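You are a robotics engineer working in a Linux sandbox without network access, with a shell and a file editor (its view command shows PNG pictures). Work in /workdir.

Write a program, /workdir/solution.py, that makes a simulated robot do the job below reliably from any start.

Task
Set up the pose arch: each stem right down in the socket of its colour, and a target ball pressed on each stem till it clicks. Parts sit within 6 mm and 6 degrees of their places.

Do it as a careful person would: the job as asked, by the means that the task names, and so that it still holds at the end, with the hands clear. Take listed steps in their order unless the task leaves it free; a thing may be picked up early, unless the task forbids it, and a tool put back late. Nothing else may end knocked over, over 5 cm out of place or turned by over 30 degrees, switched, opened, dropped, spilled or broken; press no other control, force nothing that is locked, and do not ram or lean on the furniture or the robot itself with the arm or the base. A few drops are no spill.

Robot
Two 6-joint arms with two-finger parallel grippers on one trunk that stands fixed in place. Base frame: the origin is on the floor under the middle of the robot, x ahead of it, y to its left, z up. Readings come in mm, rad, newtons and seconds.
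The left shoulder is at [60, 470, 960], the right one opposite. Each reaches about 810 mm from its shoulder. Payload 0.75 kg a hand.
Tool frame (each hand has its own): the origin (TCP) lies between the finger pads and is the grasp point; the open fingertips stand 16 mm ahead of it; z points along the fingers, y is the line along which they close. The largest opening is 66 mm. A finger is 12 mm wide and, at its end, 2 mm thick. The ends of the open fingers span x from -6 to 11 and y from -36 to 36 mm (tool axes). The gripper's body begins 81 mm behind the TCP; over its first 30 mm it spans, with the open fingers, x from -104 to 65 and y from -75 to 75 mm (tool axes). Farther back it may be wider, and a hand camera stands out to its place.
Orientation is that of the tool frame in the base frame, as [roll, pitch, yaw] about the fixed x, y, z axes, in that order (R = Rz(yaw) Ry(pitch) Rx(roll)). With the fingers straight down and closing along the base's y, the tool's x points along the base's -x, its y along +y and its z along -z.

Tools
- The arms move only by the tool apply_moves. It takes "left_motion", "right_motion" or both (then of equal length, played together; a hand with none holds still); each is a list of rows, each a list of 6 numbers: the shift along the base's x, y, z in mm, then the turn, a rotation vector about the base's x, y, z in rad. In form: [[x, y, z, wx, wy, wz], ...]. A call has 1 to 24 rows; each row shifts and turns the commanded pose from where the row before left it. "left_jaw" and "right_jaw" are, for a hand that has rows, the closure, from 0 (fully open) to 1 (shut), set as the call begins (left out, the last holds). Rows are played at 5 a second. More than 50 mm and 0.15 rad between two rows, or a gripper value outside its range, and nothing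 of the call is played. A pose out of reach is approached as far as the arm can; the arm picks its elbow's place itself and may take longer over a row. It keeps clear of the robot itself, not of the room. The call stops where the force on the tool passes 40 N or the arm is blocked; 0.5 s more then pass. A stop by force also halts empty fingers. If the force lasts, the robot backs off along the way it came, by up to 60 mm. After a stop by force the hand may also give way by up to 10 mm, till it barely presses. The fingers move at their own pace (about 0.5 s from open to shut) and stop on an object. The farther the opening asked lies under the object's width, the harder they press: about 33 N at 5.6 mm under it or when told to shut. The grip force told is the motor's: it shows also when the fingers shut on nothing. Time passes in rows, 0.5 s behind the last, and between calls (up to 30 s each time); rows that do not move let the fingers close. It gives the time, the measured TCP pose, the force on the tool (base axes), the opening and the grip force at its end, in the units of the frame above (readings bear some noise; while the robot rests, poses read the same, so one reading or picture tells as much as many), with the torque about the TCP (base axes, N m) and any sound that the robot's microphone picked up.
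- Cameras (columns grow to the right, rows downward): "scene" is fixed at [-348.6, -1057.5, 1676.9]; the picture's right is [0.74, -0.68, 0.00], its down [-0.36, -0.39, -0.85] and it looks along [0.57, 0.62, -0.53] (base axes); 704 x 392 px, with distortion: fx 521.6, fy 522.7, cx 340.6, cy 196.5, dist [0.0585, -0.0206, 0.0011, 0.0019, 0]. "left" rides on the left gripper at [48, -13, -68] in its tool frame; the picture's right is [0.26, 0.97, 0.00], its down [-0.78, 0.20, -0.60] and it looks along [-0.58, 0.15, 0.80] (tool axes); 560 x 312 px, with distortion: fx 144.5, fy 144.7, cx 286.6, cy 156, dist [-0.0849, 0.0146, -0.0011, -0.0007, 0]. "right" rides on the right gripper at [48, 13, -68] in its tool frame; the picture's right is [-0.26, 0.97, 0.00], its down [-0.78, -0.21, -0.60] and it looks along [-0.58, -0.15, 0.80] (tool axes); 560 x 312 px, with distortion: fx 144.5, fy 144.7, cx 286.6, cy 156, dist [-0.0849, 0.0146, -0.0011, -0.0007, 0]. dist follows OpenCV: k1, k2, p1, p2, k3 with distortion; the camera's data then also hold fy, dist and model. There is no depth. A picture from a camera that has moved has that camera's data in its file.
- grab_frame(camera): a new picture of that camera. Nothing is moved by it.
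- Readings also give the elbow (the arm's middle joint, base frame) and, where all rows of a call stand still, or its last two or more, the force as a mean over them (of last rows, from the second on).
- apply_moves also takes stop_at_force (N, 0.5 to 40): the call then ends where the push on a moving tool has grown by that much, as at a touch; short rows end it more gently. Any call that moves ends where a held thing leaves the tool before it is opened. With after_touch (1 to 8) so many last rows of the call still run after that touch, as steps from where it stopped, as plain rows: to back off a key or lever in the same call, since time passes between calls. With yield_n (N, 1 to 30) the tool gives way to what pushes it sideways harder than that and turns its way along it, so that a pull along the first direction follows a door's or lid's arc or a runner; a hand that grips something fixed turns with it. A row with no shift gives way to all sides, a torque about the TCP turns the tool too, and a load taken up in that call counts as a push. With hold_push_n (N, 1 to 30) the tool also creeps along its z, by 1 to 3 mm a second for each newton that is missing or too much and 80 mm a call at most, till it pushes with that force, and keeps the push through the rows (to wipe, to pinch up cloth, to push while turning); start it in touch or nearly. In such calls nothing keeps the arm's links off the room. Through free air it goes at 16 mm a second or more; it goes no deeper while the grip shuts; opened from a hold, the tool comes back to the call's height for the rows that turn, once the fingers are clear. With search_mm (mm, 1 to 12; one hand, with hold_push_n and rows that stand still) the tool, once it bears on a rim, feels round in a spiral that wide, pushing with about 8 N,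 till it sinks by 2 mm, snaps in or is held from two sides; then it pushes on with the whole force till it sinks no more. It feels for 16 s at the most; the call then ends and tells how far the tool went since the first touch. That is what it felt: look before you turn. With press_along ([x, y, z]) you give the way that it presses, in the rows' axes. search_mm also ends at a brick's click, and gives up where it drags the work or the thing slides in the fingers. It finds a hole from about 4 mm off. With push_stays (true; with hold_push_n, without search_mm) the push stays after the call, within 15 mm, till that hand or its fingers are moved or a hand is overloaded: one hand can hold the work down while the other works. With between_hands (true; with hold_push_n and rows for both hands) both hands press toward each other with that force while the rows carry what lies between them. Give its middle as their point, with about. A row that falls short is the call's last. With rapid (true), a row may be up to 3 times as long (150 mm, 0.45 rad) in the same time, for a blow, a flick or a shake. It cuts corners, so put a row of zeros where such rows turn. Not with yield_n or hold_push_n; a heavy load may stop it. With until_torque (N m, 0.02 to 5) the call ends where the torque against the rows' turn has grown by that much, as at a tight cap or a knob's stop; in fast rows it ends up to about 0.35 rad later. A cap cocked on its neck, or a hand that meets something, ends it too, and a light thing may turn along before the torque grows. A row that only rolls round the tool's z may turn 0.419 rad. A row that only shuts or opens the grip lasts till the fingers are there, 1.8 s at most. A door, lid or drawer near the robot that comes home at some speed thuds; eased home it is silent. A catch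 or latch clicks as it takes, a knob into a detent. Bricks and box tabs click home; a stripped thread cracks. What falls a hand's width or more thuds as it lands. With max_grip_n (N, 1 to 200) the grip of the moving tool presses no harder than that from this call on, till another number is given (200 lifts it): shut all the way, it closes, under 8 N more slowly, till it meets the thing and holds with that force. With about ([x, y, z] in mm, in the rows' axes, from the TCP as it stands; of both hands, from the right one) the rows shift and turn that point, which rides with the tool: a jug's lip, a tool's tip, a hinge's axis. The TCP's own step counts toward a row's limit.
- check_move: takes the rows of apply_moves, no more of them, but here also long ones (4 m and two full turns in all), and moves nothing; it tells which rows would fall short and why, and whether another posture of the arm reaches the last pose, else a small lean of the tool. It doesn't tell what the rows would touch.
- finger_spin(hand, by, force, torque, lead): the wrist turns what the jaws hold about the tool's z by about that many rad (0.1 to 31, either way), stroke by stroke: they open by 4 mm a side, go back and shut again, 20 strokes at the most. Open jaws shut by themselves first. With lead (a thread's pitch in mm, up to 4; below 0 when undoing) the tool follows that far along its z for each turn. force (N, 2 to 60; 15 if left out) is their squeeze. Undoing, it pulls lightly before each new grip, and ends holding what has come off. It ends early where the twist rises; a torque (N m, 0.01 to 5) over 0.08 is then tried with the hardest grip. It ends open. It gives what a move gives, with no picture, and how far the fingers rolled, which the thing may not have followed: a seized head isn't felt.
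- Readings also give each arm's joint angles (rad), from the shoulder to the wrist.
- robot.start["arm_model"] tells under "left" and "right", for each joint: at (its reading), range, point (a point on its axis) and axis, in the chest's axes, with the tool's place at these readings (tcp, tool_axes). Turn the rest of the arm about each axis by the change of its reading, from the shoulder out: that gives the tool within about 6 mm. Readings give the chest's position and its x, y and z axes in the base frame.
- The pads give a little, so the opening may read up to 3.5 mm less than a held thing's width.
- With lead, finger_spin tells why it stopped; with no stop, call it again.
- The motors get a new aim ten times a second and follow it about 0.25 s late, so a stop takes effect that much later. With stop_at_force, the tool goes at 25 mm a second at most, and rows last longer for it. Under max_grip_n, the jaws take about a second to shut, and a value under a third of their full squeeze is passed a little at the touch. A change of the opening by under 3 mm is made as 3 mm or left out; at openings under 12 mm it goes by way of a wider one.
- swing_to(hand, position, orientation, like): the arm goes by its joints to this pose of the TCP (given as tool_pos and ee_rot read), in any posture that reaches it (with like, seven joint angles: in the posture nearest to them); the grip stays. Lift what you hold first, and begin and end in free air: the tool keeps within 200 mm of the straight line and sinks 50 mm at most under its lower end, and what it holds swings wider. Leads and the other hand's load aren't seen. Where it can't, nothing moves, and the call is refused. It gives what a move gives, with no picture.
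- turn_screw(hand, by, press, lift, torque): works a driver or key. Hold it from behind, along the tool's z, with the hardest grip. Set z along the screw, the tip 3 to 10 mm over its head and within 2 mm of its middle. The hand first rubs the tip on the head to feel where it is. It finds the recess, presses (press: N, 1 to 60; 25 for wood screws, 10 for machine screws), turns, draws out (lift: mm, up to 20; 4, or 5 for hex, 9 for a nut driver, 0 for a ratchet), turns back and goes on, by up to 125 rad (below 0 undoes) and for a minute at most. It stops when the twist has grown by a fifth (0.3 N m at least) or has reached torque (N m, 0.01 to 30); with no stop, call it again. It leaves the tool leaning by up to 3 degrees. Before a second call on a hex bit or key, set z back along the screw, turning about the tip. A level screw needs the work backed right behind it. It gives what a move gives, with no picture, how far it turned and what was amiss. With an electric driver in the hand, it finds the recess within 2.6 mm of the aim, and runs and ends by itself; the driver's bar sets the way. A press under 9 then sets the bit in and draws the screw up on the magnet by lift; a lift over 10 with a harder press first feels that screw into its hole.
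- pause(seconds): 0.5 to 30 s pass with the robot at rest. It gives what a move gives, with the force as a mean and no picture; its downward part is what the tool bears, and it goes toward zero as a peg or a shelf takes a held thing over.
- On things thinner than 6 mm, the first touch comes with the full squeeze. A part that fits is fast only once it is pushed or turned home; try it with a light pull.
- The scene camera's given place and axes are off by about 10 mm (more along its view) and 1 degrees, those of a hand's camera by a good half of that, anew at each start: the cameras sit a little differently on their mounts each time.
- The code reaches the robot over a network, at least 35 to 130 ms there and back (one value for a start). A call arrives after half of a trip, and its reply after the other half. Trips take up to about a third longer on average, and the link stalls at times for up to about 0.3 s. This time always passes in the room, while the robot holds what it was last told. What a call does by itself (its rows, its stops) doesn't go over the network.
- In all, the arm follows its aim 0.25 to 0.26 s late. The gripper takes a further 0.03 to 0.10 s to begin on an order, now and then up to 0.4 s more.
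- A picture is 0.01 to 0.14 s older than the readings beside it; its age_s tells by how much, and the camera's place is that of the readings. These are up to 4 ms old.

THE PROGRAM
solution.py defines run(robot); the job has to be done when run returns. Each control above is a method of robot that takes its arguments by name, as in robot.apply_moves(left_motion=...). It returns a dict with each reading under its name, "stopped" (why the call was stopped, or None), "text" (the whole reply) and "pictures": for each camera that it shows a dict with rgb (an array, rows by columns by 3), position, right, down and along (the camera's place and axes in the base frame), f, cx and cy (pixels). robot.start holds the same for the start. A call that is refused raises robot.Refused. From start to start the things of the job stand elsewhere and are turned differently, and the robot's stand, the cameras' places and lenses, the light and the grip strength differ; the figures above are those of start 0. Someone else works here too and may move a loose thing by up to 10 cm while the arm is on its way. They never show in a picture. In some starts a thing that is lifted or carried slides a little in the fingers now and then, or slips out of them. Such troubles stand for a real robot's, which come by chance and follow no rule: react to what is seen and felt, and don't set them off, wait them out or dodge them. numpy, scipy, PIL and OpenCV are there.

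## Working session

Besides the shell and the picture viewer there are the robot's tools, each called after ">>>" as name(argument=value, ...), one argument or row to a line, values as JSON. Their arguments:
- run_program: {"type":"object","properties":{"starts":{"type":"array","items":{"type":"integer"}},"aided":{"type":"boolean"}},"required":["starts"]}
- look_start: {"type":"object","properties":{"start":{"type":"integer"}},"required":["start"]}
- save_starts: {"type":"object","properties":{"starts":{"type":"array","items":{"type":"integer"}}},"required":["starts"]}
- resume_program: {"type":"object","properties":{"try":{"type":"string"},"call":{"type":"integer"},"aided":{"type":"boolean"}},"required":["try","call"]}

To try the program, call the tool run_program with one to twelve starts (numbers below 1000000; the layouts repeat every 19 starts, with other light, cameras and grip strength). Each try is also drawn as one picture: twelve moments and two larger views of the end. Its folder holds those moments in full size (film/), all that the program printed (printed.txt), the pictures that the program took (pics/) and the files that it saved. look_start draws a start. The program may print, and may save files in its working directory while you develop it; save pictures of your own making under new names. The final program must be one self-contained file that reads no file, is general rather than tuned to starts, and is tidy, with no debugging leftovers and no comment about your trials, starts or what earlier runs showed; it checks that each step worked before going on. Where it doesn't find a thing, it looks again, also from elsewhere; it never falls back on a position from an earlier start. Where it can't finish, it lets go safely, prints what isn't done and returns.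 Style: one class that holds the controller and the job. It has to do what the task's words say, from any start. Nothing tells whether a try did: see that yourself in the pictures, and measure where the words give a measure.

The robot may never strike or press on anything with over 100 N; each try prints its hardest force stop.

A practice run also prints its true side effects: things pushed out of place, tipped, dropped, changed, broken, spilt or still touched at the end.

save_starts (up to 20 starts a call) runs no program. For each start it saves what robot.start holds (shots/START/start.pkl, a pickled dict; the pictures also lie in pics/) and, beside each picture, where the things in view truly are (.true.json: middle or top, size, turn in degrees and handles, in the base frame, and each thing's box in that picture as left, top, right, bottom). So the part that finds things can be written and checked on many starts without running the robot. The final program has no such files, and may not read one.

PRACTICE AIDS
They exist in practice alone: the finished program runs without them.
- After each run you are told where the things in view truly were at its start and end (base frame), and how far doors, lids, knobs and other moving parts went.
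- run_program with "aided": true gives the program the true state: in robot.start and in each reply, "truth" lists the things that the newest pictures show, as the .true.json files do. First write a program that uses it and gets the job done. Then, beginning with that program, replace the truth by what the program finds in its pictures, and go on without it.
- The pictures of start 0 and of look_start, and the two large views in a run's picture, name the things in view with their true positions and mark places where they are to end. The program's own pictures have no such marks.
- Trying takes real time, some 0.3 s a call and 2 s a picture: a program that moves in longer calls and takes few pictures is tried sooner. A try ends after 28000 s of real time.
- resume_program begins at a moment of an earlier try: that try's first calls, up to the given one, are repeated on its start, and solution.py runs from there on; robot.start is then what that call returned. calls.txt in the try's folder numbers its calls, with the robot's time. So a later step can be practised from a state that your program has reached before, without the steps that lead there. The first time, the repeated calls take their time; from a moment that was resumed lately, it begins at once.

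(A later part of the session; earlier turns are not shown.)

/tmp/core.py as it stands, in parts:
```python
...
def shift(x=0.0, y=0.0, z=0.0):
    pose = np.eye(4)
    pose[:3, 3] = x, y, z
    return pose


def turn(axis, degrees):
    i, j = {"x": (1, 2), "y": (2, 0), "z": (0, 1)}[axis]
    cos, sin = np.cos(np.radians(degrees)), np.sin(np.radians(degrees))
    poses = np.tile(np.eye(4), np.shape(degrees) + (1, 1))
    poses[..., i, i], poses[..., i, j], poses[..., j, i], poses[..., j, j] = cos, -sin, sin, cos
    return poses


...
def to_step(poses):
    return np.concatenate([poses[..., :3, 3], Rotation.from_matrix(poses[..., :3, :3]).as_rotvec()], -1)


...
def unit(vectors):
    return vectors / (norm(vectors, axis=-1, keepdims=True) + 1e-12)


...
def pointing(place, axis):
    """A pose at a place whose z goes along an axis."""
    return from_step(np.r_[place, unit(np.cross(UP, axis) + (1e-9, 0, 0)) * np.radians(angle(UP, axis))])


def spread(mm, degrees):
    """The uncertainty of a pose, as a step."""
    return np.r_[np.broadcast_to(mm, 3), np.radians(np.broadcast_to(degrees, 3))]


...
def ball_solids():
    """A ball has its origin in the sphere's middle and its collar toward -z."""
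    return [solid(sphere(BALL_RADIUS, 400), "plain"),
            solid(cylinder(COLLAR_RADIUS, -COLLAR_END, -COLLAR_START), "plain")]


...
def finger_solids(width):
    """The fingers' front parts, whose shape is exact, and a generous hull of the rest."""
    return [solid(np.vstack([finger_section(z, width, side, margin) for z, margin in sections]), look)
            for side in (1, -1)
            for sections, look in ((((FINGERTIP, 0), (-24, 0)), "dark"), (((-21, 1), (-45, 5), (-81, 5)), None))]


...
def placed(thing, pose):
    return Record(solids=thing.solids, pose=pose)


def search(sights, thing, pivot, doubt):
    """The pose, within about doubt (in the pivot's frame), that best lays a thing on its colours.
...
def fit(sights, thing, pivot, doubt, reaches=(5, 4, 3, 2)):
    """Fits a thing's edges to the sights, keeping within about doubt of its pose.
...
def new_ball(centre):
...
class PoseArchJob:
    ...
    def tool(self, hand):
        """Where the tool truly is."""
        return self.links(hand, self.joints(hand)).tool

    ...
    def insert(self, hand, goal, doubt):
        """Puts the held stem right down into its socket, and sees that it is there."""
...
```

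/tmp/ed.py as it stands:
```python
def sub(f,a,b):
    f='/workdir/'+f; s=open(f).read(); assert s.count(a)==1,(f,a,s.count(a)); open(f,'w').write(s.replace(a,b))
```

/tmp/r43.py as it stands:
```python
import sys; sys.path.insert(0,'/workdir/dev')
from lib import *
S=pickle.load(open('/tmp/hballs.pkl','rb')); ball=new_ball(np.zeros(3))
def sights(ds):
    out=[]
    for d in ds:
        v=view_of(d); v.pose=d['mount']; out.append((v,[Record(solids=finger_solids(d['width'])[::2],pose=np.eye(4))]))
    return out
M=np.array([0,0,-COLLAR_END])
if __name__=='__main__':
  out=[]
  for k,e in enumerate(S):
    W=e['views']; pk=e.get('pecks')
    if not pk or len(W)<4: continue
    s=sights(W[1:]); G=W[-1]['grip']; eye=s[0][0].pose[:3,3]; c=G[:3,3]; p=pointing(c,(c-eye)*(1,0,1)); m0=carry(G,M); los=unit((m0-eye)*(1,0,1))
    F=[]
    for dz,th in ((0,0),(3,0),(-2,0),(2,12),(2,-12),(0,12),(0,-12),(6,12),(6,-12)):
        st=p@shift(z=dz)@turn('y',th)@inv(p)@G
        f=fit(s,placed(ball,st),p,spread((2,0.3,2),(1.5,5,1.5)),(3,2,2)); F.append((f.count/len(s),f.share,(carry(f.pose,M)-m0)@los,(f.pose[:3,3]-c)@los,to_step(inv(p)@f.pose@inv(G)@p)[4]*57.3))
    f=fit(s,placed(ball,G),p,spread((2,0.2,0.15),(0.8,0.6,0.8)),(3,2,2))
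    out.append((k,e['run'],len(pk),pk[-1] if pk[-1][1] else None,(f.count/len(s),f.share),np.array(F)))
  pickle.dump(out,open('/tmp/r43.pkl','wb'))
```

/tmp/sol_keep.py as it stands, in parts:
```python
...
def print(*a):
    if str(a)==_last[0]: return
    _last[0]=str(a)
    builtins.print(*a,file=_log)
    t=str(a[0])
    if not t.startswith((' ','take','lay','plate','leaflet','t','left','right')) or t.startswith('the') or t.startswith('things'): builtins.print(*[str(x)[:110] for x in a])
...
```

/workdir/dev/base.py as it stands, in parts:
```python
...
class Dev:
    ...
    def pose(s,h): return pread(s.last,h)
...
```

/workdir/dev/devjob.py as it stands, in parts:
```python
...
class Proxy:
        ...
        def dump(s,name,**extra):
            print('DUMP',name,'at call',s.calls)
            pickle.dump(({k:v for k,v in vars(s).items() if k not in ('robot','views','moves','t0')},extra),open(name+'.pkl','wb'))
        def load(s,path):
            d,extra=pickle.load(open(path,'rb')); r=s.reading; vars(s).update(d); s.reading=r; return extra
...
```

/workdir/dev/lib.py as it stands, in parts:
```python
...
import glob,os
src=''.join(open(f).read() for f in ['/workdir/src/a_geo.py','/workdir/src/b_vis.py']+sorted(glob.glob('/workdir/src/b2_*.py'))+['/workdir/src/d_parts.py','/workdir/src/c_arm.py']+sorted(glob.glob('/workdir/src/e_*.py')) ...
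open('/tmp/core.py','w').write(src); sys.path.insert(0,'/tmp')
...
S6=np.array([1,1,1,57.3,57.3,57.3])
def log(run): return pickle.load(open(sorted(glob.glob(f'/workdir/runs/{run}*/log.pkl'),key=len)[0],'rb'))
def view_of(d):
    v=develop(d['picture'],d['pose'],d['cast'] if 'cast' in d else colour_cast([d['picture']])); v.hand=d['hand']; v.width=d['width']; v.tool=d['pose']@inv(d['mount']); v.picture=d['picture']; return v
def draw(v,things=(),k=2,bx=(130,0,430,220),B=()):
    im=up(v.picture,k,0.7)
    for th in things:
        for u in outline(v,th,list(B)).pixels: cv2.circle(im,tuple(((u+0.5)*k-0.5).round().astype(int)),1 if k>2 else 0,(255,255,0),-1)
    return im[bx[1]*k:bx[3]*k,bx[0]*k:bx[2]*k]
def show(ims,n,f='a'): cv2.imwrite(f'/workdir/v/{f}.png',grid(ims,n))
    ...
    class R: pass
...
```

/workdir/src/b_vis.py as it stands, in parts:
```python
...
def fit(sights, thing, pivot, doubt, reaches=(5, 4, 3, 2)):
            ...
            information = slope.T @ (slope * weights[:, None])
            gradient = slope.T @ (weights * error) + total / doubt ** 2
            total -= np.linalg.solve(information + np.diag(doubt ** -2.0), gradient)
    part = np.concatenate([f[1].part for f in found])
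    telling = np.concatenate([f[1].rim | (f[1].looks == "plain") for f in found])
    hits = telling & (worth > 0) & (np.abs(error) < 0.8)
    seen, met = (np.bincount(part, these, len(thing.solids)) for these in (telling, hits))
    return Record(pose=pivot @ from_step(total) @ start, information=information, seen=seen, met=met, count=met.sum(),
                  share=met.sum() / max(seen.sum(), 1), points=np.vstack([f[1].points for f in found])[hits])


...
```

View /workdir/v/a.png

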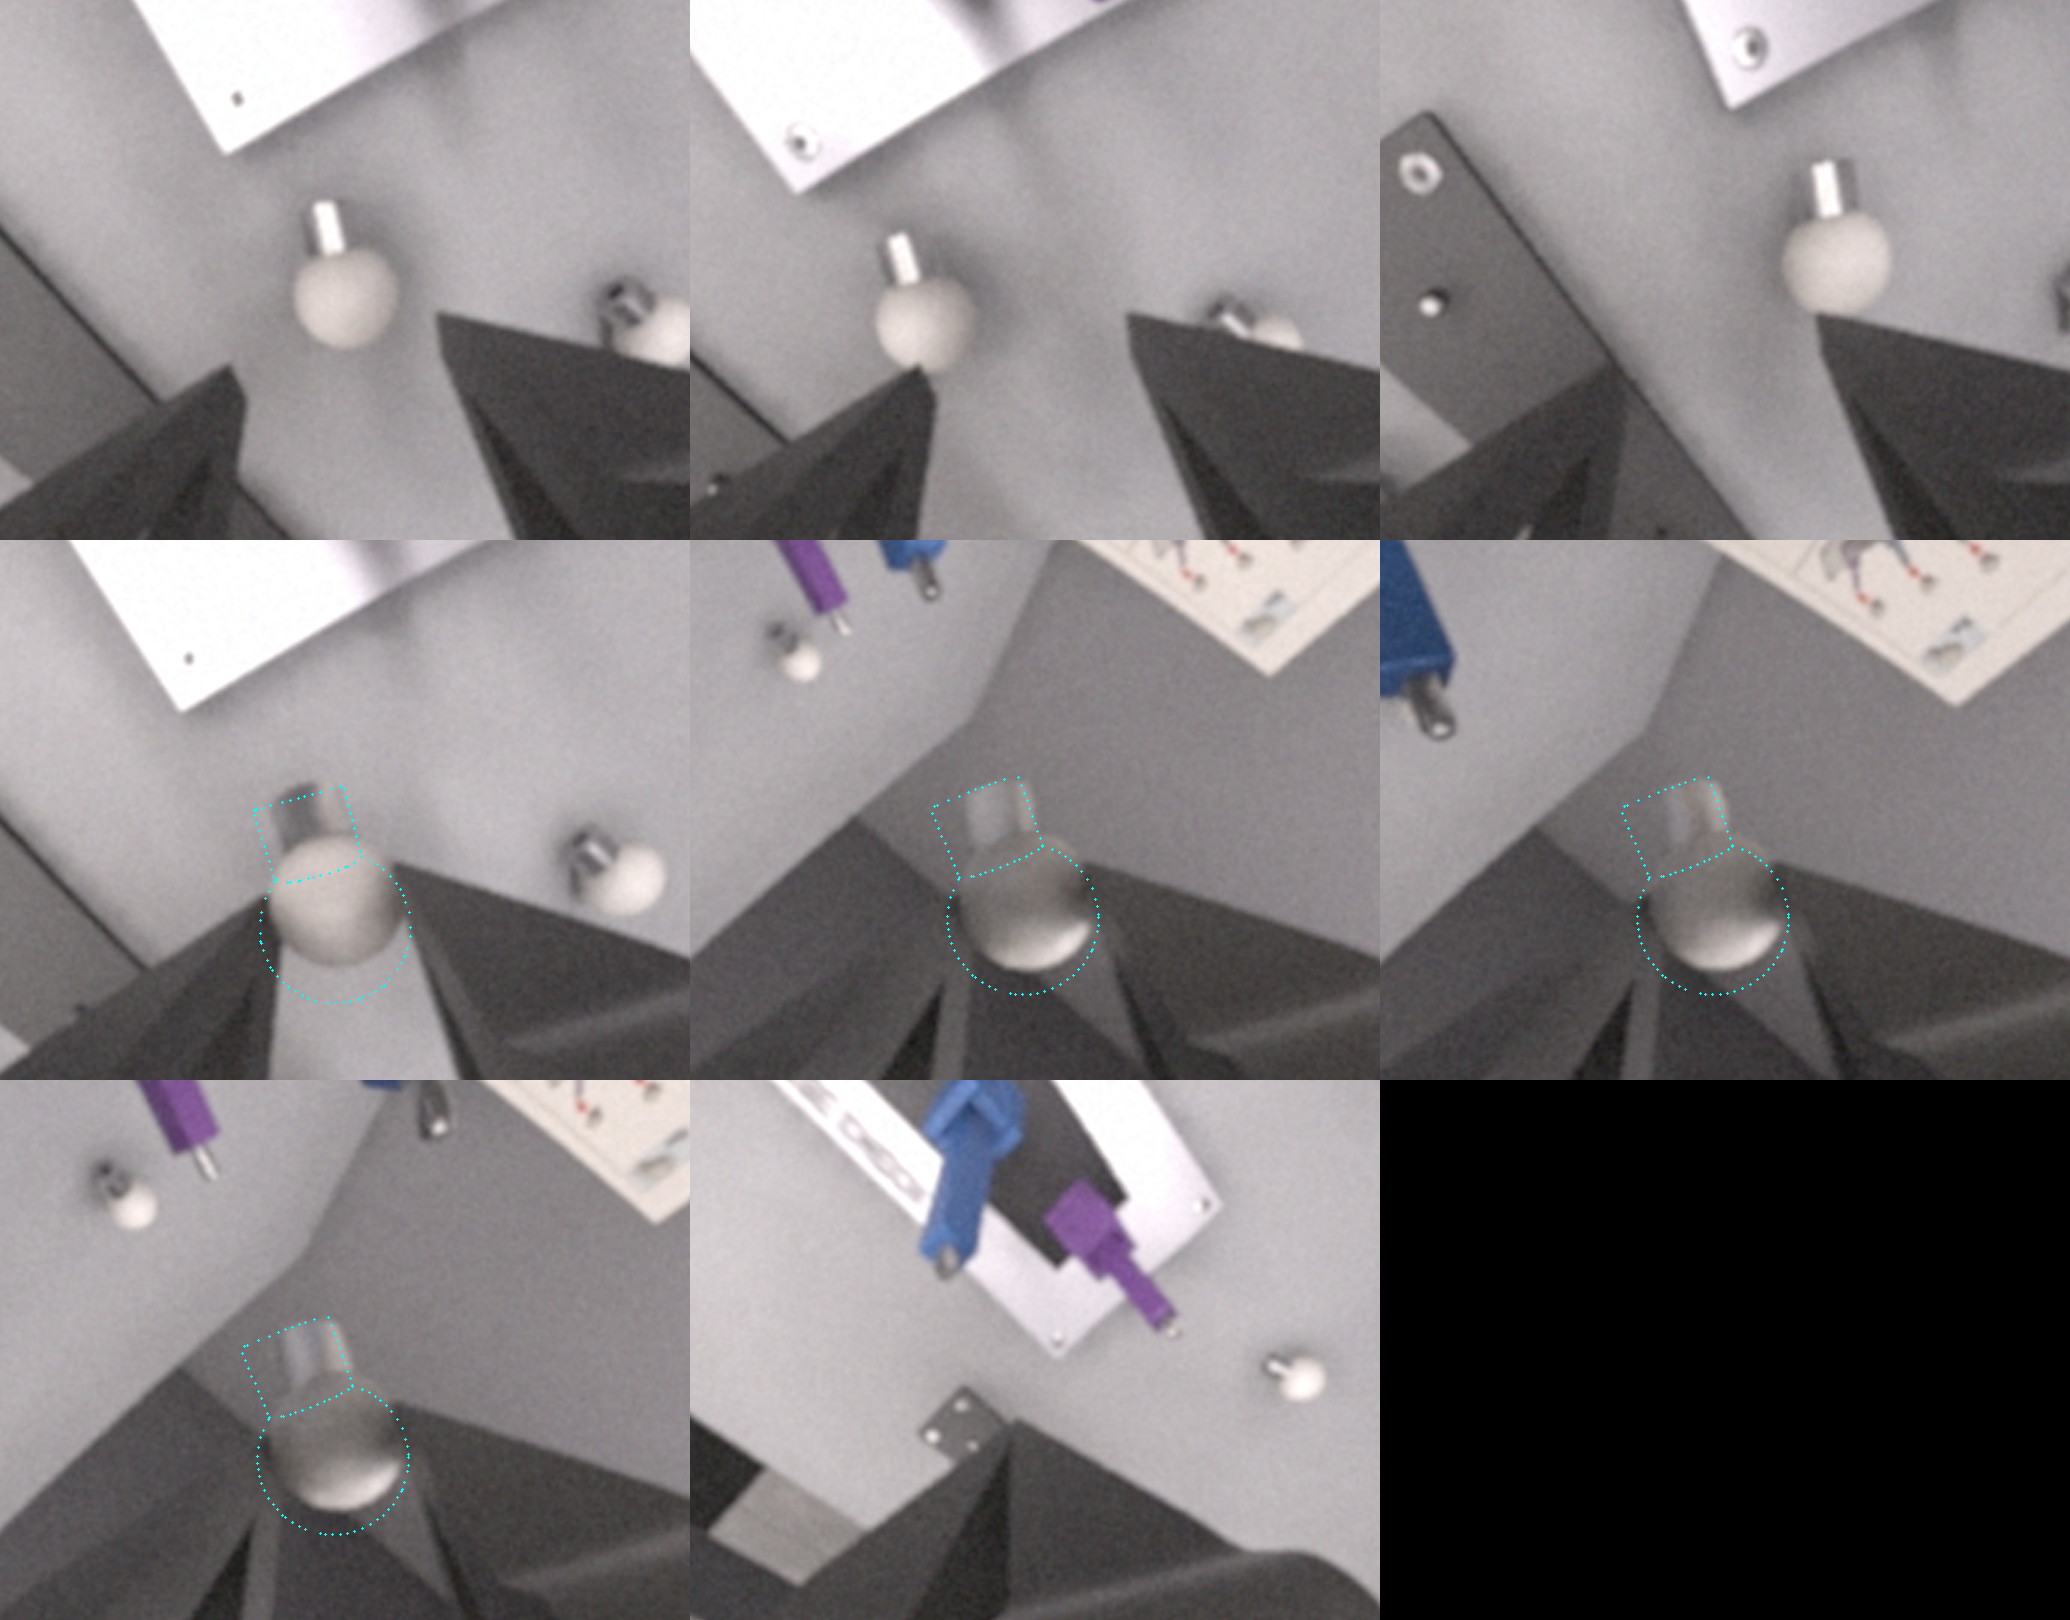

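```bash
cd /workdir; cat > /tmp/r52.py <<'EOF'
import sys; sys.path.insert(0,'/workdir/dev')
from lib import *
import re
rows=[]
for f in sorted(glob.glob('runs/03[3-9]_*/log.pkl')):
    V,M=pickle.load(open(f,'rb')); L=open(f[:-3]+'txt').read().split('\n')
    takes=[(i,int(l.split()[-1])) for i,l in enumerate(L) if l.startswith('take ball')]
    alltakes=[i for i,l in enumerate(L) if l.startswith('take')]+[len(L)]
    for i,c in takes:
        j=min(k for k in alltakes if k>i); ep=L[i:j]
        w=[l for l in ep if l.startswith('  width')]
        if not w: continue
        w0,F=map(float,w[0].split()[1:3])
        cend=int(L[j].split()[-1]) if j<len(L) else 10**6
        ws=[(d['call'],d['width']) for d in V if c<d['call']<=cend and d['load']=='ball']
        sh=[float(l.split()[1]) for l in ep if l.startswith('  grip')]
        out='DROP' if any('left the tool' in l or 'jumped' in l for l in ep) else 'in' if any('PECK' in l and ' in ' in l for l in ep) else 'lay'
        rows.append((f[5:-8],c,w0,F,[x[1] for x in ws],sh,sum('PECK' in l for l in ep),out))
pickle.dump(rows,open('/tmp/r52.pkl','wb'))
print(len(rows))
for r in rows:
    if r[-1]=='DROP' or (r[4] and min(r[4])<r[2]-0.15) or r[-2]>7: print(r[0],r[1],r[2],r[3],sorted(set(r[4]),reverse=True),r[5],r[6],r[7])
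EOF
python /tmp/r52.py | cut -c1-200
```

```text
341
033_start389 659 25.7 30.9 [25.7] [0.63, 0.77] 9 in
033_start389 798 25.7 31.5 [25.7] [0.61, 0.73] 10 in
033_start392 713 25.8 23.9 [25.8] [0.7, 0.87] 8 in
033_start394 781 25.8 33.2 [25.8, 25.5] [0.69, 0.7] 5 in
035_start2000 446 25.7 33.0 [25.7] [0.7, 0.76] 9 in
035_start2003 533 25.8 26.9 [25.8] [0.79, 0.63] 8 in
035_start2004 534 25.7 33.3 [25.7] [0.6, 0.6, 0.56, 0.68] 24 lay
035_start2005 404 25.8 33.2 [25.8] [0.63, 0.6, 0.59] 19 in
035_start2005 632 25.8 33.0 [25.8] [0.6, 0.54] 10 in
036_start571 600 25.9 28.0 [25.9] [0.74, 0.47] 1 DROP
036_start574 968 25.8 29.3 [25.8] [0.56, 0.64] 10 in
036_start582 611 25.7 33.0 [25.7, 9.1] [0.49, 0.66, 0.69] 19 lay
036_start584 478 25.8 32.4 [25.8] [0.63, 0.78] 9 in
036_start584 701 25.8 32.5 [25.8] [0.55, 0.59, 0.66, 0.65] 24 lay
037_start3003 502 25.9 27.7 [25.9] [0.59, 0.64] 8 in
037_start3005 373 25.9 30.8 [25.9] [0.56, 0.71, 0.77] 20 in
037_start3009 584 25.8 26.9 [25.8, 25.6] [0.78, 0.89] 2 in
037_start3012 562 25.8 33.4 [25.8] [0.73, 0.68] 8 in
038_start3014 390 25.8 26.0 [25.8] [0.53, 0.68, 0.7] 24 in
038_start3018 523 25.9 27.9 [25.9] [0.47, 0.67] 9 in
038_start3019 489 25.7 32.5 [25.9, 25.7] [0.58, 0.58, 0.59, 0.75] 24 lay
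038_start4108 453 25.8 29.1 [25.8] [0.48, 0.65, 0.69] 16 in
038_start4108 607 25.8 29.0 [25.8] [0.66, 0.63] 11 in
039_start5016 545 25.9 33.4 [25.9] [0.51, 0.54] 9 in
039_start5018 490 25.7 28.6 [25.4] [0.47, 0.41] 0 DROP
039_start5018 776 25.7 28.8 [25.7] [0.4] 0 DROP
039_start5019 427 26.0 24.1 [26.0] [0.69, 0.67, 0.69] 17 in
039_start5020 609 25.8 32.9 [25.8] [0.56, 0.59, 0.6] 24 in
039_start5022 401 25.8 33.5 [25.8] [0.74, 0.75] 8 in
039_start5024 605 25.8 24.0 [25.8] [0.82, 0.79, 0.75] 15 in
039_start5024 815 25.8 24.3 [25.8] [0.67, 0.68, 0.76] 24 in
039_start5026 397 25.8 29.3 [25.8] [0.76, 0.78, 0.85, 0.59] 24 lay
```

```bash
cd /workdir; cat > /tmp/r51.py <<'EOF'
import sys; sys.path.insert(0,'/workdir/dev')
from lib import *
V,M=log('039_start5018')
ims=[]
for d in V:
    if d['load']=='ball' and d['by'][0]=='take':
        v=view_of(d); th=[]
        print(d['call'],d['by'],d['load'],d['width'],to_step(d['grip'])*S6)
        th=[Record(solids=ball_solids(),pose=v.tool@d['grip'])]
        F=[Record(solids=finger_solids(d['width'])[::2],pose=v.tool)]
        ims.append(draw(v,th+F,4,(220,70,340,200),F))
show(ims,4)
EOF
python /tmp/r51.py
```

```text
461 ['take', 'fetch', 'install'] ball 25.7 [   2.89    0.      6.     -0.04 -105.16    0.06]
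508 ['take', 'fetch', 'install'] ball 25.4 [   2.21    0.      6.52   -0.18 -105.26   -0.1 ]
631 ['take', 'fetch', 'install'] ball 25.7 [   2.77    0.      6.29   -0.1  -105.1    -0.35]
683 ['take', 'fetch', 'install'] ball 25.7 [   4.14    0.      6.51   -0.07 -104.9     0.01]
791 ['take', 'fetch', 'install'] ball 25.7 [   3.19    0.      6.65   -0.15 -104.94    0.05]
822 ['take', 'fetch', 'install'] ball 25.7 [   2.54    0.      6.51   -0.02 -117.93    0.13]
```

View /workdir/v/a.png

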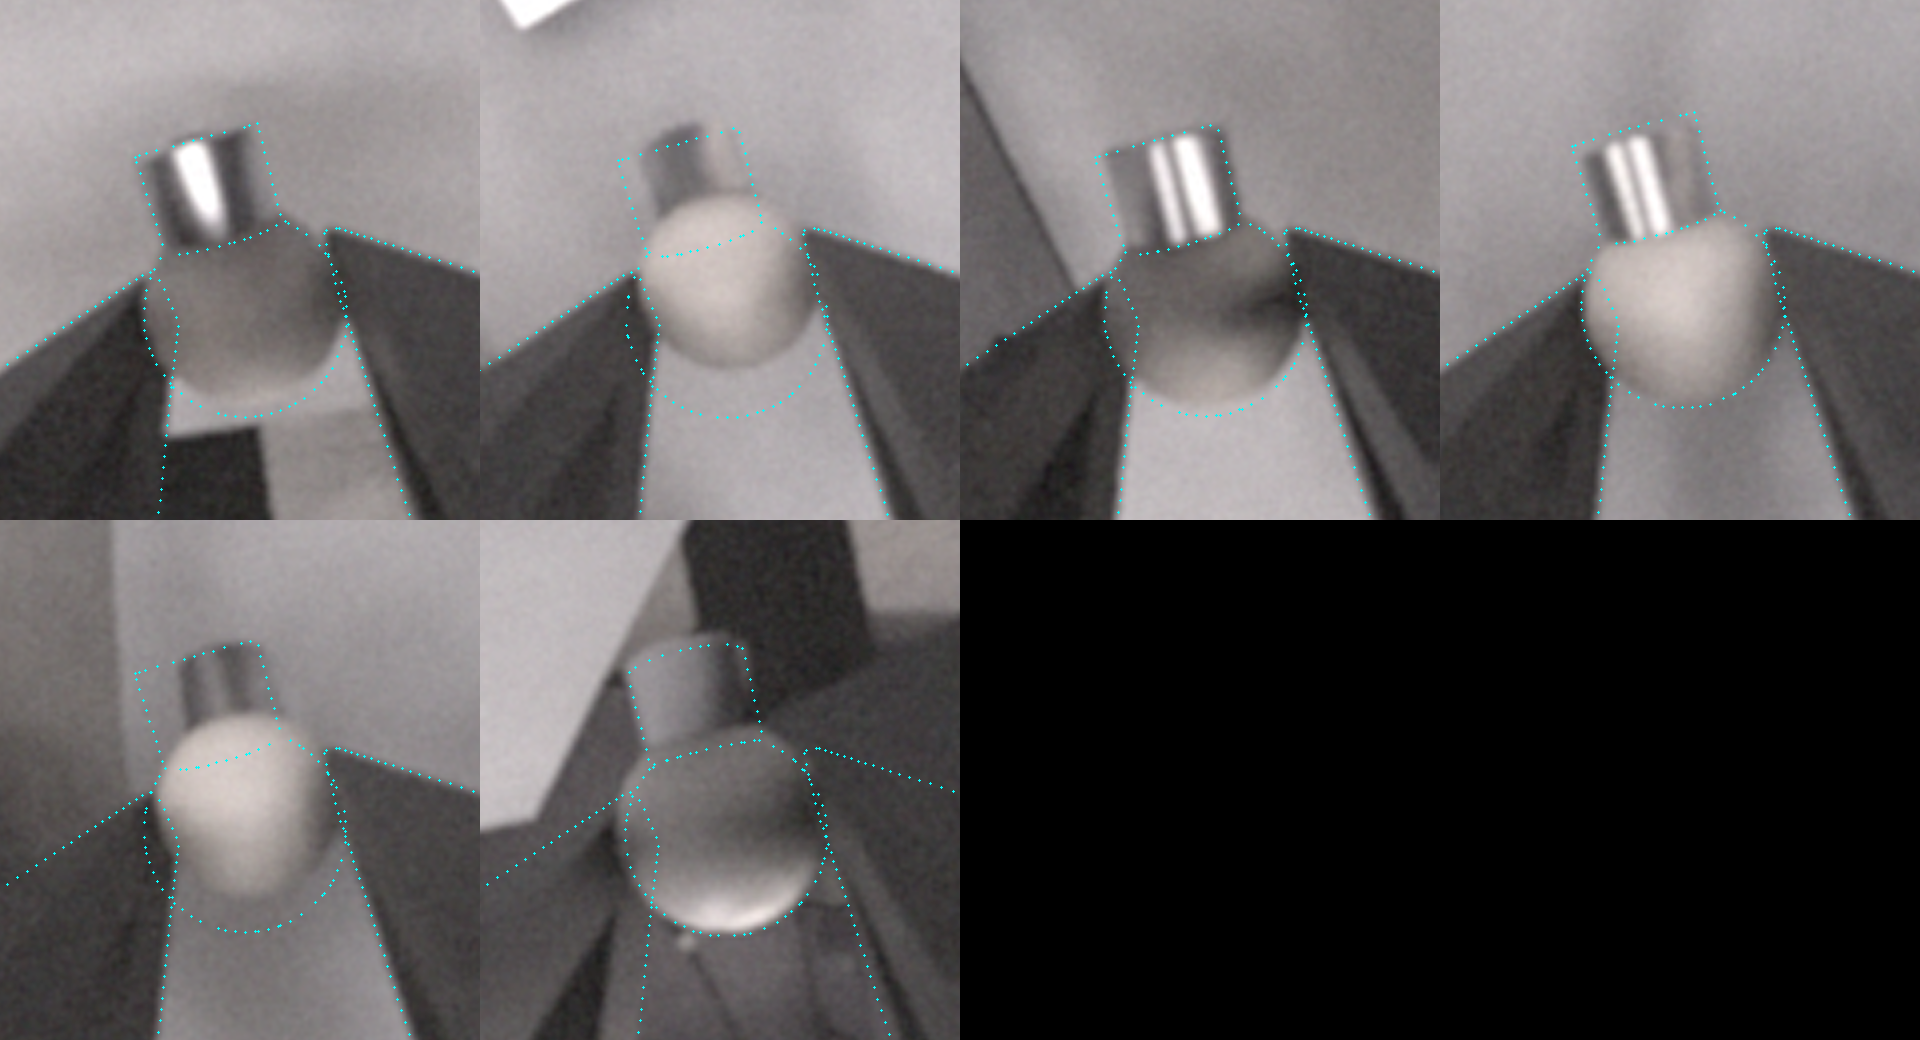

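```bash
cd /workdir; cat /tmp/r45.py; cat /tmp/r46.py | head -40; grep -l "hballs.pkl" /tmp/r*.py
```

```text
import sys; sys.path.insert(0,'/tmp')
from r43 import *
def best(s,grip,starts,doubt):
    fits=[]
    for slide,degrees,skew in starts:
        centre=grip[:3,3]+slide; pivot=pointing(centre,(centre-s[0][0].pose[:3,3])*(1,0,1))
        start=pivot@turn('y',degrees)@turn('z',skew)@inv(pivot)@shift(*slide)@grip
        f=fit(s,placed(ball,start),pivot,doubt,(4,3,2)); fits.append((f.count/len(s),f.share,f.pose,degrees,skew,norm(slide)))
    return fits
out=[]
part=int(sys.argv[1])
for k,e in list(enumerate(S))[part::2]:
    W=e['views']; pk=e.get('pecks')
    if not pk or len(W)<4: continue
    G=W[1]['grip']; s=sights(W[1:-1]); tool=W[0]['pose']@inv(W[0]['mount']); eye=s[0][0].pose[:3,3]; los=unit((G[:3,3]-eye)*(1,0,1))
    A=best(s,G,product(np.outer((0,-1.5,1.5),(0.86,0,0.5)),[0],(0,-6,6)),spread((2,0.2,0.15),(0.8,0.6,0.8)))
    a=max(A,key=lambda f:f[0]*(1-0.01*abs(f[4])))
    B=best(s,a[2],product(np.outer((0,3,7),los),(0,12,-12,25,-25),[0]),spread((2,0.3,2),(1.5,5,1.5)))
    out.append((k,len(pk),pk[-1],W[-1]['grip'],eye,a,B))
pickle.dump(out,open('/tmp/r45_%d.pkl'%part,'wb'))
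import sys; sys.path.insert(0,'/workdir/dev')
from lib import *
O=sorted(sum((pickle.load(open('/tmp/r45_%d.pkl'%p,'rb')) for p in (0,1)),[]),key=lambda o:o[0]); M=np.array([0,0,-COLLAR_END])
def table(pen):
    X=[]
    for k,n,pk,GL,eye,a,B in O:
        m=carry(GL,M); sg=eye-m; sg=unit(sg-GL[:3,2]*(sg@GL[:3,2])); off=lambda P:-(carry(P,M)-m)@sg
        b=max(B,key=lambda f:f[0]*(1-pen*norm(carry(f[2],M)-carry(a[2],M))))
        X.append((k,n,pk[2] if pk[1] else np.nan,off(a[2]),off(b[2])-off(a[2]),b[0]/a[0],a[1],b[1]))
    return np.array(X)
if __name__=='__main__':
  for pen in (0.005,0.015,0.03):
    X=table(pen); ok=~np.isnan(X[:,2]); t=X[:,2]+0.5; t=t+0.6*np.sign(t)*(X[:,1]>2)
    for name,w in (('0',0*X[:,5]),('.3',0.3+0*X[:,5]),('.5',0.5+0*X[:,5]),('ramp',np.clip((X[:,5]-1)/0.4,0,0.9)),('ramp2',np.clip((X[:,5]-1)/0.3+0.2,0.2,0.9)),('ramp3',np.clip((X[:,5]-1)/0.6+0.25,0.2,0.9))):
        r=(t-X[:,3]-w*X[:,4])[ok]; print(pen,name,'mean %.2f sd %.2f'%(r.mean(),r.std()),np.percentile(np.abs(r-r.mean()),[50,90,97,100]),(np.abs(r-r.mean())>2).sum())
  X=table(0.015); print(X[(X[:,1]>9)|(np.abs(X[:,4])>4)])
/tmp/r38.py
/tmp/r43.py
```

```bash
cd /workdir; cat > /tmp/r53.py <<'EOF'
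import sys; sys.path.insert(0,'/workdir/dev')
from lib import *
V,M=log('039_start5018')
ims=[]; ball=new_ball(np.zeros(3))
for d in V:
    if d['call'] in (508,791,683):
        v=view_of(d); grip=d['grip']; down=-v.tool[2,:3]; print(d['call'],'down',down)
        F=[Record(solids=finger_solids(d['width'])[::2],pose=np.eye(4))]
        v.pose=d['mount']; sights=[(v,F)]; res=[]
        for s,deg in product((0,4,7,10),(0,12,-12,25,-25,40,-40)):
            slide=s*unit(down*(1,0,1)); centre=grip[:3,3]+slide
            pivot = pointing(centre, (centre - v.pose[:3, 3]) * (1, 0, 1))
            start = pivot @ turn("y", deg) @ inv(pivot) @ shift(*slide) @ grip
            f=fit(sights, placed(ball, start), pivot, spread((2, 0.2, 0.15), (0.8, 0.6, 0.8)), (4, 3, 2))
            res.append((f.count,s,deg,f))
        print('stay',res[0][3].met,res[0][3].seen)
        res.sort(key=lambda r:-r[0])
        for c,s,deg,f in res[:4]:
            print(c,s,deg,f.met,f.seen,f.pose[:3,3]); ims.append(draw(v,[placed(ball,f.pose)],3,(220,70,340,200),F))
show(ims,4)
EOF
python /tmp/r53.py
```

```text
508 down [-0.02 -0.26  0.97]
stay [12. 21.] [47. 42.]
54.0 10 40 [26. 28.] [37. 61.] [ 2.18  0.25 16.75]
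47.0 10 25 [28. 19.] [38. 56.] [ 2.27  0.2  16.77]
47.0 10 -40 [37. 10.] [50. 30.] [ 2.18  0.32 16.75]
45.0 4 40 [16. 29.] [42. 67.] [ 2.08  0.04 10.52]
683 down [-0.02 -0.06  1.  ]
stay [20. 17.] [40. 43.]
58.0 0 25 [30. 28.] [45. 65.] [4.38 0.45 6.78]
52.0 0 12 [28. 24.] [46. 58.] [4.65 0.32 6.89]
52.0 10 25 [21. 31.] [42. 57.] [ 3.73 -0.18 16.41]
46.0 0 40 [24. 22.] [43. 69.] [4.32 0.37 6.78]
791 down [-0.03  0.09  1.  ]
stay [18. 12.] [48. 42.]
58.0 10 -40 [37. 21.] [51. 34.] [ 1.47 -0.06 15.95]
53.0 4 -40 [24. 29.] [52. 33.] [ 3.37  0.11 10.82]
51.0 10 -25 [31. 20.] [42. 34.] [ 1.55  0.07 16.05]
49.0 7 -40 [28. 21.] [52. 34.] [ 2.32  0.11 13.35]
```

View /workdir/v/a.png

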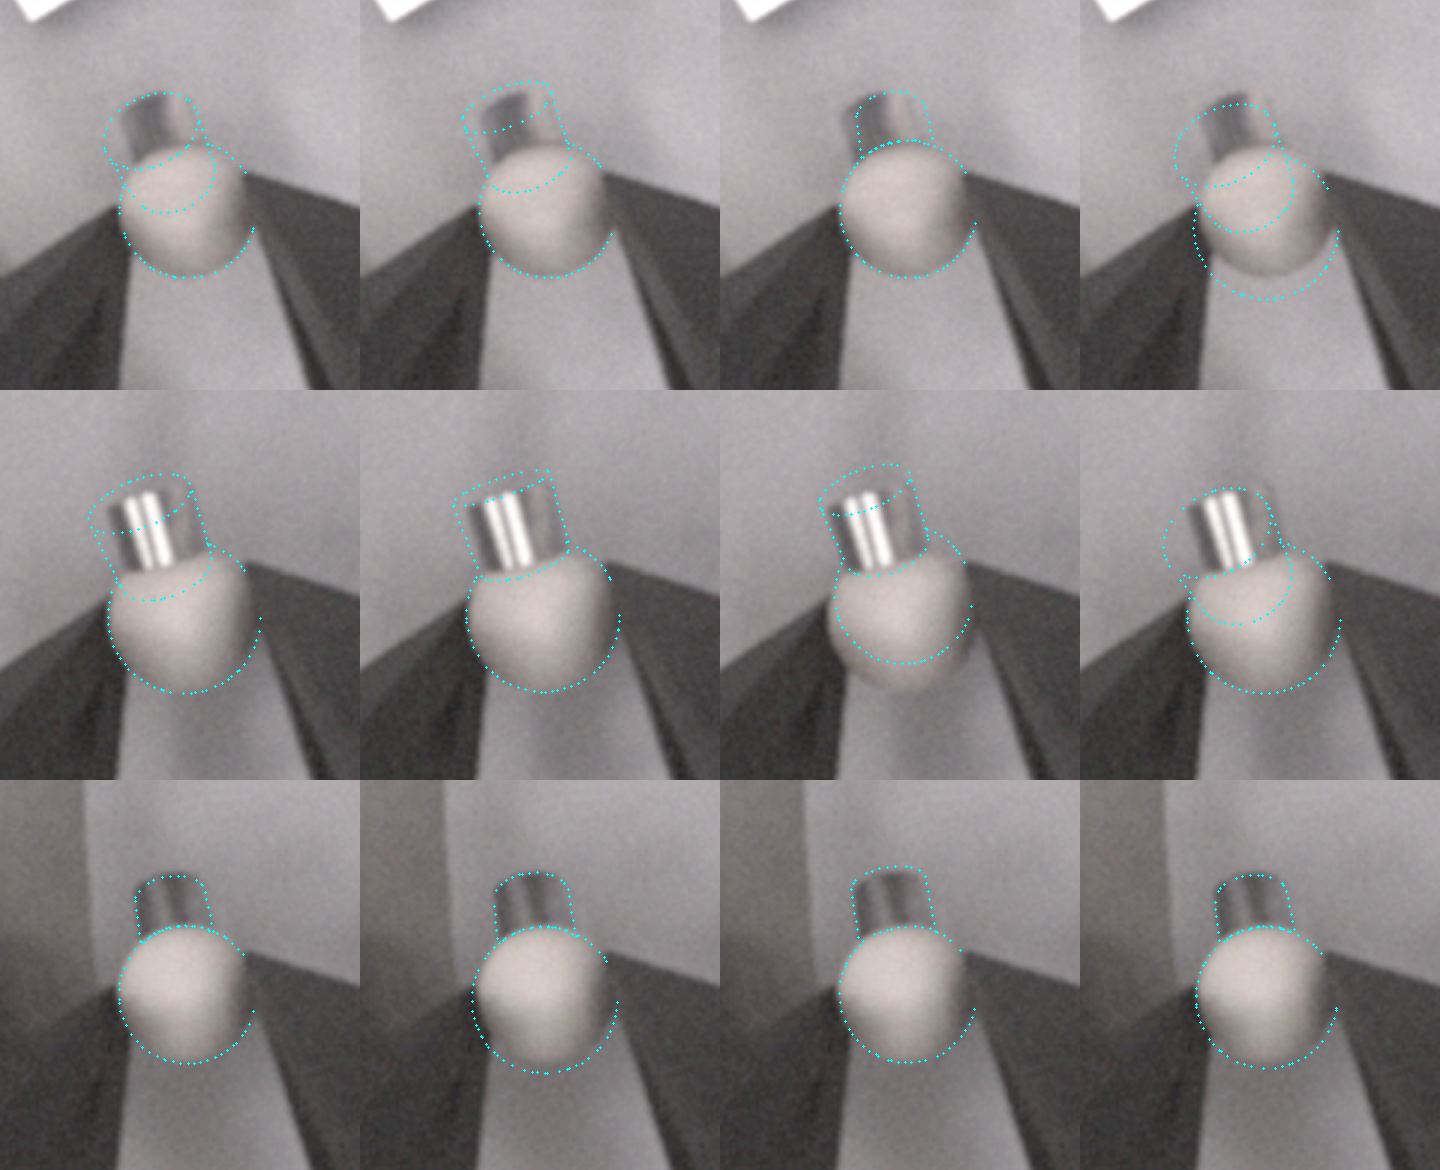

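```bash
cd /workdir; cat > /tmp/r54.py <<'EOF'
import re,glob,numpy as np
np.set_printoptions(precision=1,suppress=True,linewidth=200)
n=0
for f in sorted(glob.glob('runs/03[3-9]_*/log.txt')):
    k=0;name=''
    for l in open(f):
        if l.startswith('take'): name=' '.join(l.split()[1:3]); k=0; call=l.split()[-1]; n+=1
        if l.startswith('  grip'):
            k+=1; v=np.array(re.search(r'\[(.*)\]',l)[1].split(),float)
            if np.linalg.norm(v[:3])>3.5 or abs(v[4])>9: print(f[5:-8],call,name,k,l.split()[1],v)
print(n)
EOF
python /tmp/r54.py; cat /tmp/r38.py | head -40; cat /tmp/r43.py | head -20
```

```text
033_start381 45 green stem 2 0.39 [ 3.   0.5  1.9  0.3 -5.2  0.2]
033_start381 45 green stem 3 0.47 [  5.4   0.1   4.9  -0.4 -13.1   0.4]
033_start381 45 green stem 4 0.46 [5.7 0.3 7.4 0.1 0.6 0.3]
036_start571 137 yellow stem 1 0.92 [13.9  0.5  9.2  0.3  0.8  0.3]
036_start571 240 purple stem 2 0.66 [ 4.2  0.2  1.6  0.6 -8.  -0.8]
036_start573 113 yellow stem 1 0.59 [7.  1.1 6.5 0.3 1.1 0.4]
036_start582 1313 green stem 1 0.69 [ 3.4  0.4  1.9  0.9 -9.1 -1.1]
036_start585 64 green stem 1 0.51 [ 9.5  0.   6.7 -0.6  0.1 -0.3]
036_start587 212 yellow stem 2 0.61 [ 5.8  0.1  4.1 -0.5 -5.9  1.6]
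036_start587 383 blue stem 1 0.69 [ 3.4  0.2  2.3 -0.3 -4.2  0.1]
037_start3004 282 blue stem 1 0.67 [ 3.1 -0.2  2.2  0.1 -3.4 -0.9]
037_start3004 282 blue stem 2 0.61 [ 8.1 -0.   6.2  0.8 -4.4 -1.1]
037_start3004 282 blue stem 3 0.67 [-3.9 -0.1 -3.2 -1.   7.2  0.1]
037_start3005 186 purple stem 1 0.77 [ 6.2 -0.1  4.   0.3 -0.5 -0.4]
037_start3009 64 green stem 1 0.50 [10.9 -1.4  6.4 -1.3 -6.1  0.1]
037_start3009 64 green stem 2 0.48 [ 6.1 -0.7  5.   0.7 -5.7 -0.6]
037_start3009 124 green stem 1 0.91 [ 3.8  0.6  2.   0.2 -3.9 -0.4]
038_start3014 264 blue stem 1 0.72 [11.9 -0.5  8.1 -0.1 -1.6 -0.2]
038_start3016 188 purple stem 1 0.74 [ 3.6  0.3  2.1 -0.3 -3.5  0.3]
038_start3019 185 red stem 1 0.81 [ 2.9  0.2  3.9 -0.  -2.3 -0. ]
038_start3020 197 purple stem 1 0.70 [ 4.8  0.   3.3 -0.3 -7.3  0.3]
039_start5024 256 purple stem 1 0.95 [13.  -0.3  8.1 -0.1 -1.  -0.1]
039_start5024 605 ball right 1 0.82 [  0.3  -0.1   7.2  -0.3 -24.6   0.4]
039_start5027 195 purple stem 1 0.78 [ 8.2 -0.2  5.4  0.1 -1.1 -0.2]
1021
import sys; sys.path.insert(0,'/workdir/dev')
from lib import *
import glob
S=[];B=[]
for f in sorted(glob.glob('/workdir/runs/03[1578]_*/log.pkl')):
    run=f.split('/')[-2]; V,M=pickle.load(open(f,'rb'))
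    pecks=[]
    for l in open(f.replace('.pkl','.txt')):
        if 'PECK' in l:
            t=l.split(); k=t.index('at'); pecks.append((int(t[-1]),t[5]=='in',float(t[k+1]),float(t[k+2]),float(t[k+4])))
    e=None
    for d in V:
        if not d['load']: e=None; continue
        if d['by'][0]=='take': e=dict(run=run,name=d['load'],views=[],grip=d['grip']); (B if d['load']=='ball' else S).append(e)
        if e is not None and len(e['views'])<5 and not e.get('closed'):
            e['views'].append({k:d[k] for k in ('call','cast','picture','pose','hand','width','mount','grip','by')})
            if d['by'][0]=='take_aim' and len(e['views'])>2 or d['by'][0]=='lay_down':
                e['closed']=True; nxt=min([x['call'] for x in V if x['call']>d['call'] and x['by'][0] in('insert','press','lay_down')],default=1e9)
                e['pecks']=[p for p in pecks if d['call']<p[0]<=nxt]
print(len(S),len(B)); pickle.dump(S,open('/tmp/stems.pkl','wb')); pickle.dump(B,open('/tmp/hballs.pkl','wb'))
import sys; sys.path.insert(0,'/workdir/dev')
from lib import *
S=pickle.load(open('/tmp/hballs.pkl','rb')); ball=new_ball(np.zeros(3))
def sights(ds):
    out=[]
    for d in ds:
        v=view_of(d); v.pose=d['mount']; out.append((v,[Record(solids=finger_solids(d['width'])[::2],pose=np.eye(4))]))
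    return out
M=np.array([0,0,-COLLAR_END])
if __name__=='__main__':
  out=[]
  for k,e in enumerate(S):
    W=e['views']; pk=e.get('pecks')
    if not pk or len(W)<4: continue
    s=sights(W[1:]); G=W[-1]['grip']; eye=s[0][0].pose[:3,3]; c=G[:3,3]; p=pointing(c,(c-eye)*(1,0,1)); m0=carry(G,M); los=unit((m0-eye)*(1,0,1))
    F=[]
    for dz,th in ((0,0),(3,0),(-2,0),(2,12),(2,-12),(0,12),(0,-12),(6,12),(6,-12)):
        st=p@shift(z=dz)@turn('y',th)@inv(p)@G
        f=fit(s,placed(ball,st),p,spread((2,0.3,2),(1.5,5,1.5)),(3,2,2)); F.append((f.count/len(s),f.share,(carry(f.pose,M)-m0)@los,(f.pose[:3,3]-c)@los,to_step(inv(p)@f.pose@inv(G)@p)[4]*57.3))
    f=fit(s,placed(ball,G),p,spread((2,0.2,0.15),(0.8,0.6,0.8)),(3,2,2))
```

```bash
cd /workdir; cat > /tmp/e4.py <<'EOF'
import sys; sys.path.insert(0,'/tmp')
from ed import sub
sub('src/b_vis.py',"""points=np.vstack([f[1].points for f in found])[hits])""","""points=np.vstack([f[1].points for f in found])[hits],
                  worth=worth, error=error, part=part, rim=np.concatenate([f[1].rim for f in found]))""")
EOF
python /tmp/e4.py
sed -i "s#03\[1578\]_\*#03[1-9]_*#; s#/tmp/stems.pkl#/tmp/stems2.pkl#; s#/tmp/hballs.pkl#/tmp/hballs2.pkl#" /tmp/r38.py; sed -i "s#pickle.dump(S,open('/tmp/stems2.pkl','wb')); ##; s#(B if d\['load'\]=='ball' else S).append(e)#d['load']=='ball' and B.append(e)#" /tmp/r38.py; time python /tmp/r38.py; ls -la /tmp/hballs2.pkl; df -h /tmp /workdir | cat
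```

```text
0 441
-rw-r--r-- 1 agent agent 1020958066 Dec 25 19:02 /tmp/hballs2.pkl
Filesystem      Size  Used Avail Use% Mounted on
/dev/vda        252G   16G   66G  20% /
/dev/vda        252G   16G   66G  20% /
real	0m9.721s
user	0m2.711s
sys	0m2.898s
```

```bash
cd /workdir; cat > /tmp/r55.py <<'EOF'
import pickle,numpy as np
B=pickle.load(open('/tmp/hballs2.pkl','rb'))
for e in B:
    for d in e['views']:
        p=d['picture']; d['picture']=dict(rgb=p['rgb'][20:240,190:390].copy(),f=p['f'],fy=p['fy'],cx=p['cx']-190,cy=p['cy']-20,dist=p['dist'])
pickle.dump(B,open('/tmp/hb.pkl','wb'))
EOF
python /tmp/r55.py; rm /tmp/hballs2.pkl /tmp/hballs.pkl; cat > /tmp/hb.py <<'EOF'
import sys; sys.path.insert(0,'/workdir/dev')
from lib import *
S=pickle.load(open('/tmp/hb.pkl','rb')); ball=new_ball(np.zeros(3))
def sights(ds):
    out=[]
    for d in ds:
        v=view_of(d); v.pose=d['mount']; out.append((v,[Record(solids=finger_solids(d['width'])[::2],pose=np.eye(4))]))
    return out
def down(d): return -(d['pose']@inv(d['mount']))[2,:3]
def tile(d,poses=(),k=2,text=''):
    (v,F),=sights([d]); im=draw(v,[placed(ball,p) for p in poses],k,(30,40,160,190),F).copy(); cv2.putText(im,text,(2,14),0,0.45,(0,255,255),1); return im
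EOF
cat > /tmp/r56.py <<'EOF'
import sys; sys.path.insert(0,'/tmp')
from hb import *
out={}
for k,e in list(enumerate(S))[int(sys.argv[1])::2]:
    d=e['views'][0]; s=sights([d]); grip=d['grip']; R=[]
    dn=unit(down(d)*(1,0,1))
    for slide,deg,skew in list(product(np.outer((0,-1.5,1.5),(0.86,0,0.5)),[0],(0,-6,6)))+list(product(np.outer((0,3.5,7,10),dn),(0,12,-12,25,-25,40,-40),[0])):
        centre=grip[:3,3]+slide; pivot=pointing(centre,(centre-s[0][0].pose[:3,3])*(1,0,1))
        f=fit(s,placed(ball,pivot@turn('y',deg)@turn('z',skew)@inv(pivot)@shift(*slide)@grip),pivot,spread((2,0.2,0.15),(0.8,0.6,0.8)),(4,3,2))
        R.append((slide@dn,deg,skew,f.pose,f.worth.astype('f2'),f.error.astype('f2'),f.part.astype('i1'),f.rim))
    out[k]=R
pickle.dump(out,open('/tmp/r56_%s.pkl'%sys.argv[1],'wb'))
EOF
time (OMP_NUM_THREADS=1 python /tmp/r56.py 0 & OMP_NUM_THREADS=1 python /tmp/r56.py 1; wait)
```

```text
real	2m2.308s
user	3m51.992s
sys	0m1.668s
```

```bash
cd /workdir; cat > /tmp/r57.py <<'EOF'
import sys; sys.path.insert(0,'/tmp')
from hb import *
O={}
for p in (0,1): O.update(pickle.load(open('/tmp/r56_%d.pkl'%p,'rb')))
def merit(r,base=0.3,pw=1):
    w=r[4].astype(float)**pw*np.exp(-0.5*(r[5].astype(float)/0.7)**2)-base
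    return w.sum()
rows=[]
for k in sorted(O):
    R=O[k]; a=max(R[:9],key=merit); b=max(R[9:],key=merit)
    rows.append((merit(b)-merit(a),k,merit(a),a,b))
rows.sort(key=lambda r:-r[0])
if __name__=='__main__':
  ims=[]
  for g,k,ma,a,b in rows[:32]:
    e=S[k]; pk=e.get('pecks') or []
    ims.append(tile(e['views'][0],[b[3]],2,'%d g%.0f a%.0f s%.0f t%d n%d'%(k,g,ma,b[0],b[1],len(pk))))
    print(k,e['run'],e['views'][0]['call'],round(g,1),round(ma,1),round(b[0],1),b[1],len(pk),pk[-1][1:] if pk else '')
  show(ims,8)
EOF
python /tmp/r57.py
```

```text
417 039_start5024 621 34.6 1.4 7.0 -25 15 (True, -1.86, 0.32, -0.89)
190 036_start573 923 34.2 19.6 3.5 12 3 (True, -0.15, 0.09, 0.98)
382 039_start5018 791 27.7 -1.6 10.0 -40 0 
299 038_start3014 643 26.9 5.9 7.0 -25 4 (False, -1.07, -2.05, -2.08)
168 035_start2005 419 24.6 14.7 3.5 12 19 (True, -0.11, -1.13, -1.61)
270 037_start3010 638 23.9 17.9 3.5 0 1 (True, -1.04, -0.19, -0.42)
244 037_start3005 744 23.3 18.9 3.5 -25 3 (True, 0.75, -1.2, -1.58)
207 036_start584 718 21.8 14.6 3.5 -12 24 (False, -0.84, 0.44, 7.85)
106 033_start386 640 20.3 13.9 3.5 -12 4 (True, -0.35, -0.77, -0.93)
239 037_start3004 717 20.2 16.8 3.5 12 1 (True, -0.93, -0.32, -0.25)
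54 031_start203 725 20.2 13.6 3.5 0 2 (True, -0.39, -0.27, 0.12)
387 039_start5019 670 19.5 15.4 3.5 0 2 (True, 0.48, 0.08, -0.71)
391 039_start5020 564 19.2 12.0 3.5 0 3 (True, 1.01, 0.22, -0.19)
158 035_start2003 766 18.7 14.8 3.5 0 5 (True, -1.14, -0.47, -0.82)
196 036_start582 627 18.3 10.8 3.5 0 19 (False, -3.03, 0.58, -85.48)
439 039_start5027 646 17.9 4.5 7.0 -40 2 (True, -0.49, -0.57, -0.4)
318 038_start3017 462 17.9 13.8 3.5 0 6 (True, 1.5, 0.38, -1.15)
390 039_start5020 521 17.1 19.7 3.5 0 1 (True, -0.54, -0.78, 0.53)
192 036_start574 900 16.1 12.8 3.5 0 6 (True, 0.96, -0.64, -1.42)
419 039_start5024 831 16.1 24.2 3.5 12 24 (True, -2.16, -0.35, -1.35)
379 039_start5018 508 16.0 0.6 10.0 -12 0 
265 037_start3009 868 15.9 18.6 3.5 0 5 (True, 1.68, 0.24, -1.35)
155 035_start2003 463 15.9 19.8 3.5 0 5 (True, 0.67, 0.09, -1.17)
353 038_start4108 879 15.7 15.0 3.5 0 1 (True, -0.41, 0.15, -0.42)
416 039_start5024 576 15.7 13.9 3.5 12 1 (True, -0.82, 0.26, -0.98)
320 038_start3017 604 15.7 19.2 3.5 0 2 (True, -0.53, 0.12, -0.56)
424 039_start5025 600 15.6 11.4 3.5 0 3 (True, 1.73, 0.5, 0.26)
337 038_start3020 476 15.5 19.6 3.5 0 1 (True, 1.01, -0.14, -0.27)
171 035_start2005 817 14.8 15.2 3.5 0 1 (True, -0.1, -0.52, -0.32)
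79 032_start383 743 14.8 27.3 3.5 12 20 (True, -2.49, -0.12, -0.47)
436 039_start5027 499 14.7 17.7 3.5 12 1 (True, -0.09, -0.6, -0.58)
298 038_start3014 406 14.6 12.8 3.5 0 24 (True, 2.53, -0.88, -1.47)
```

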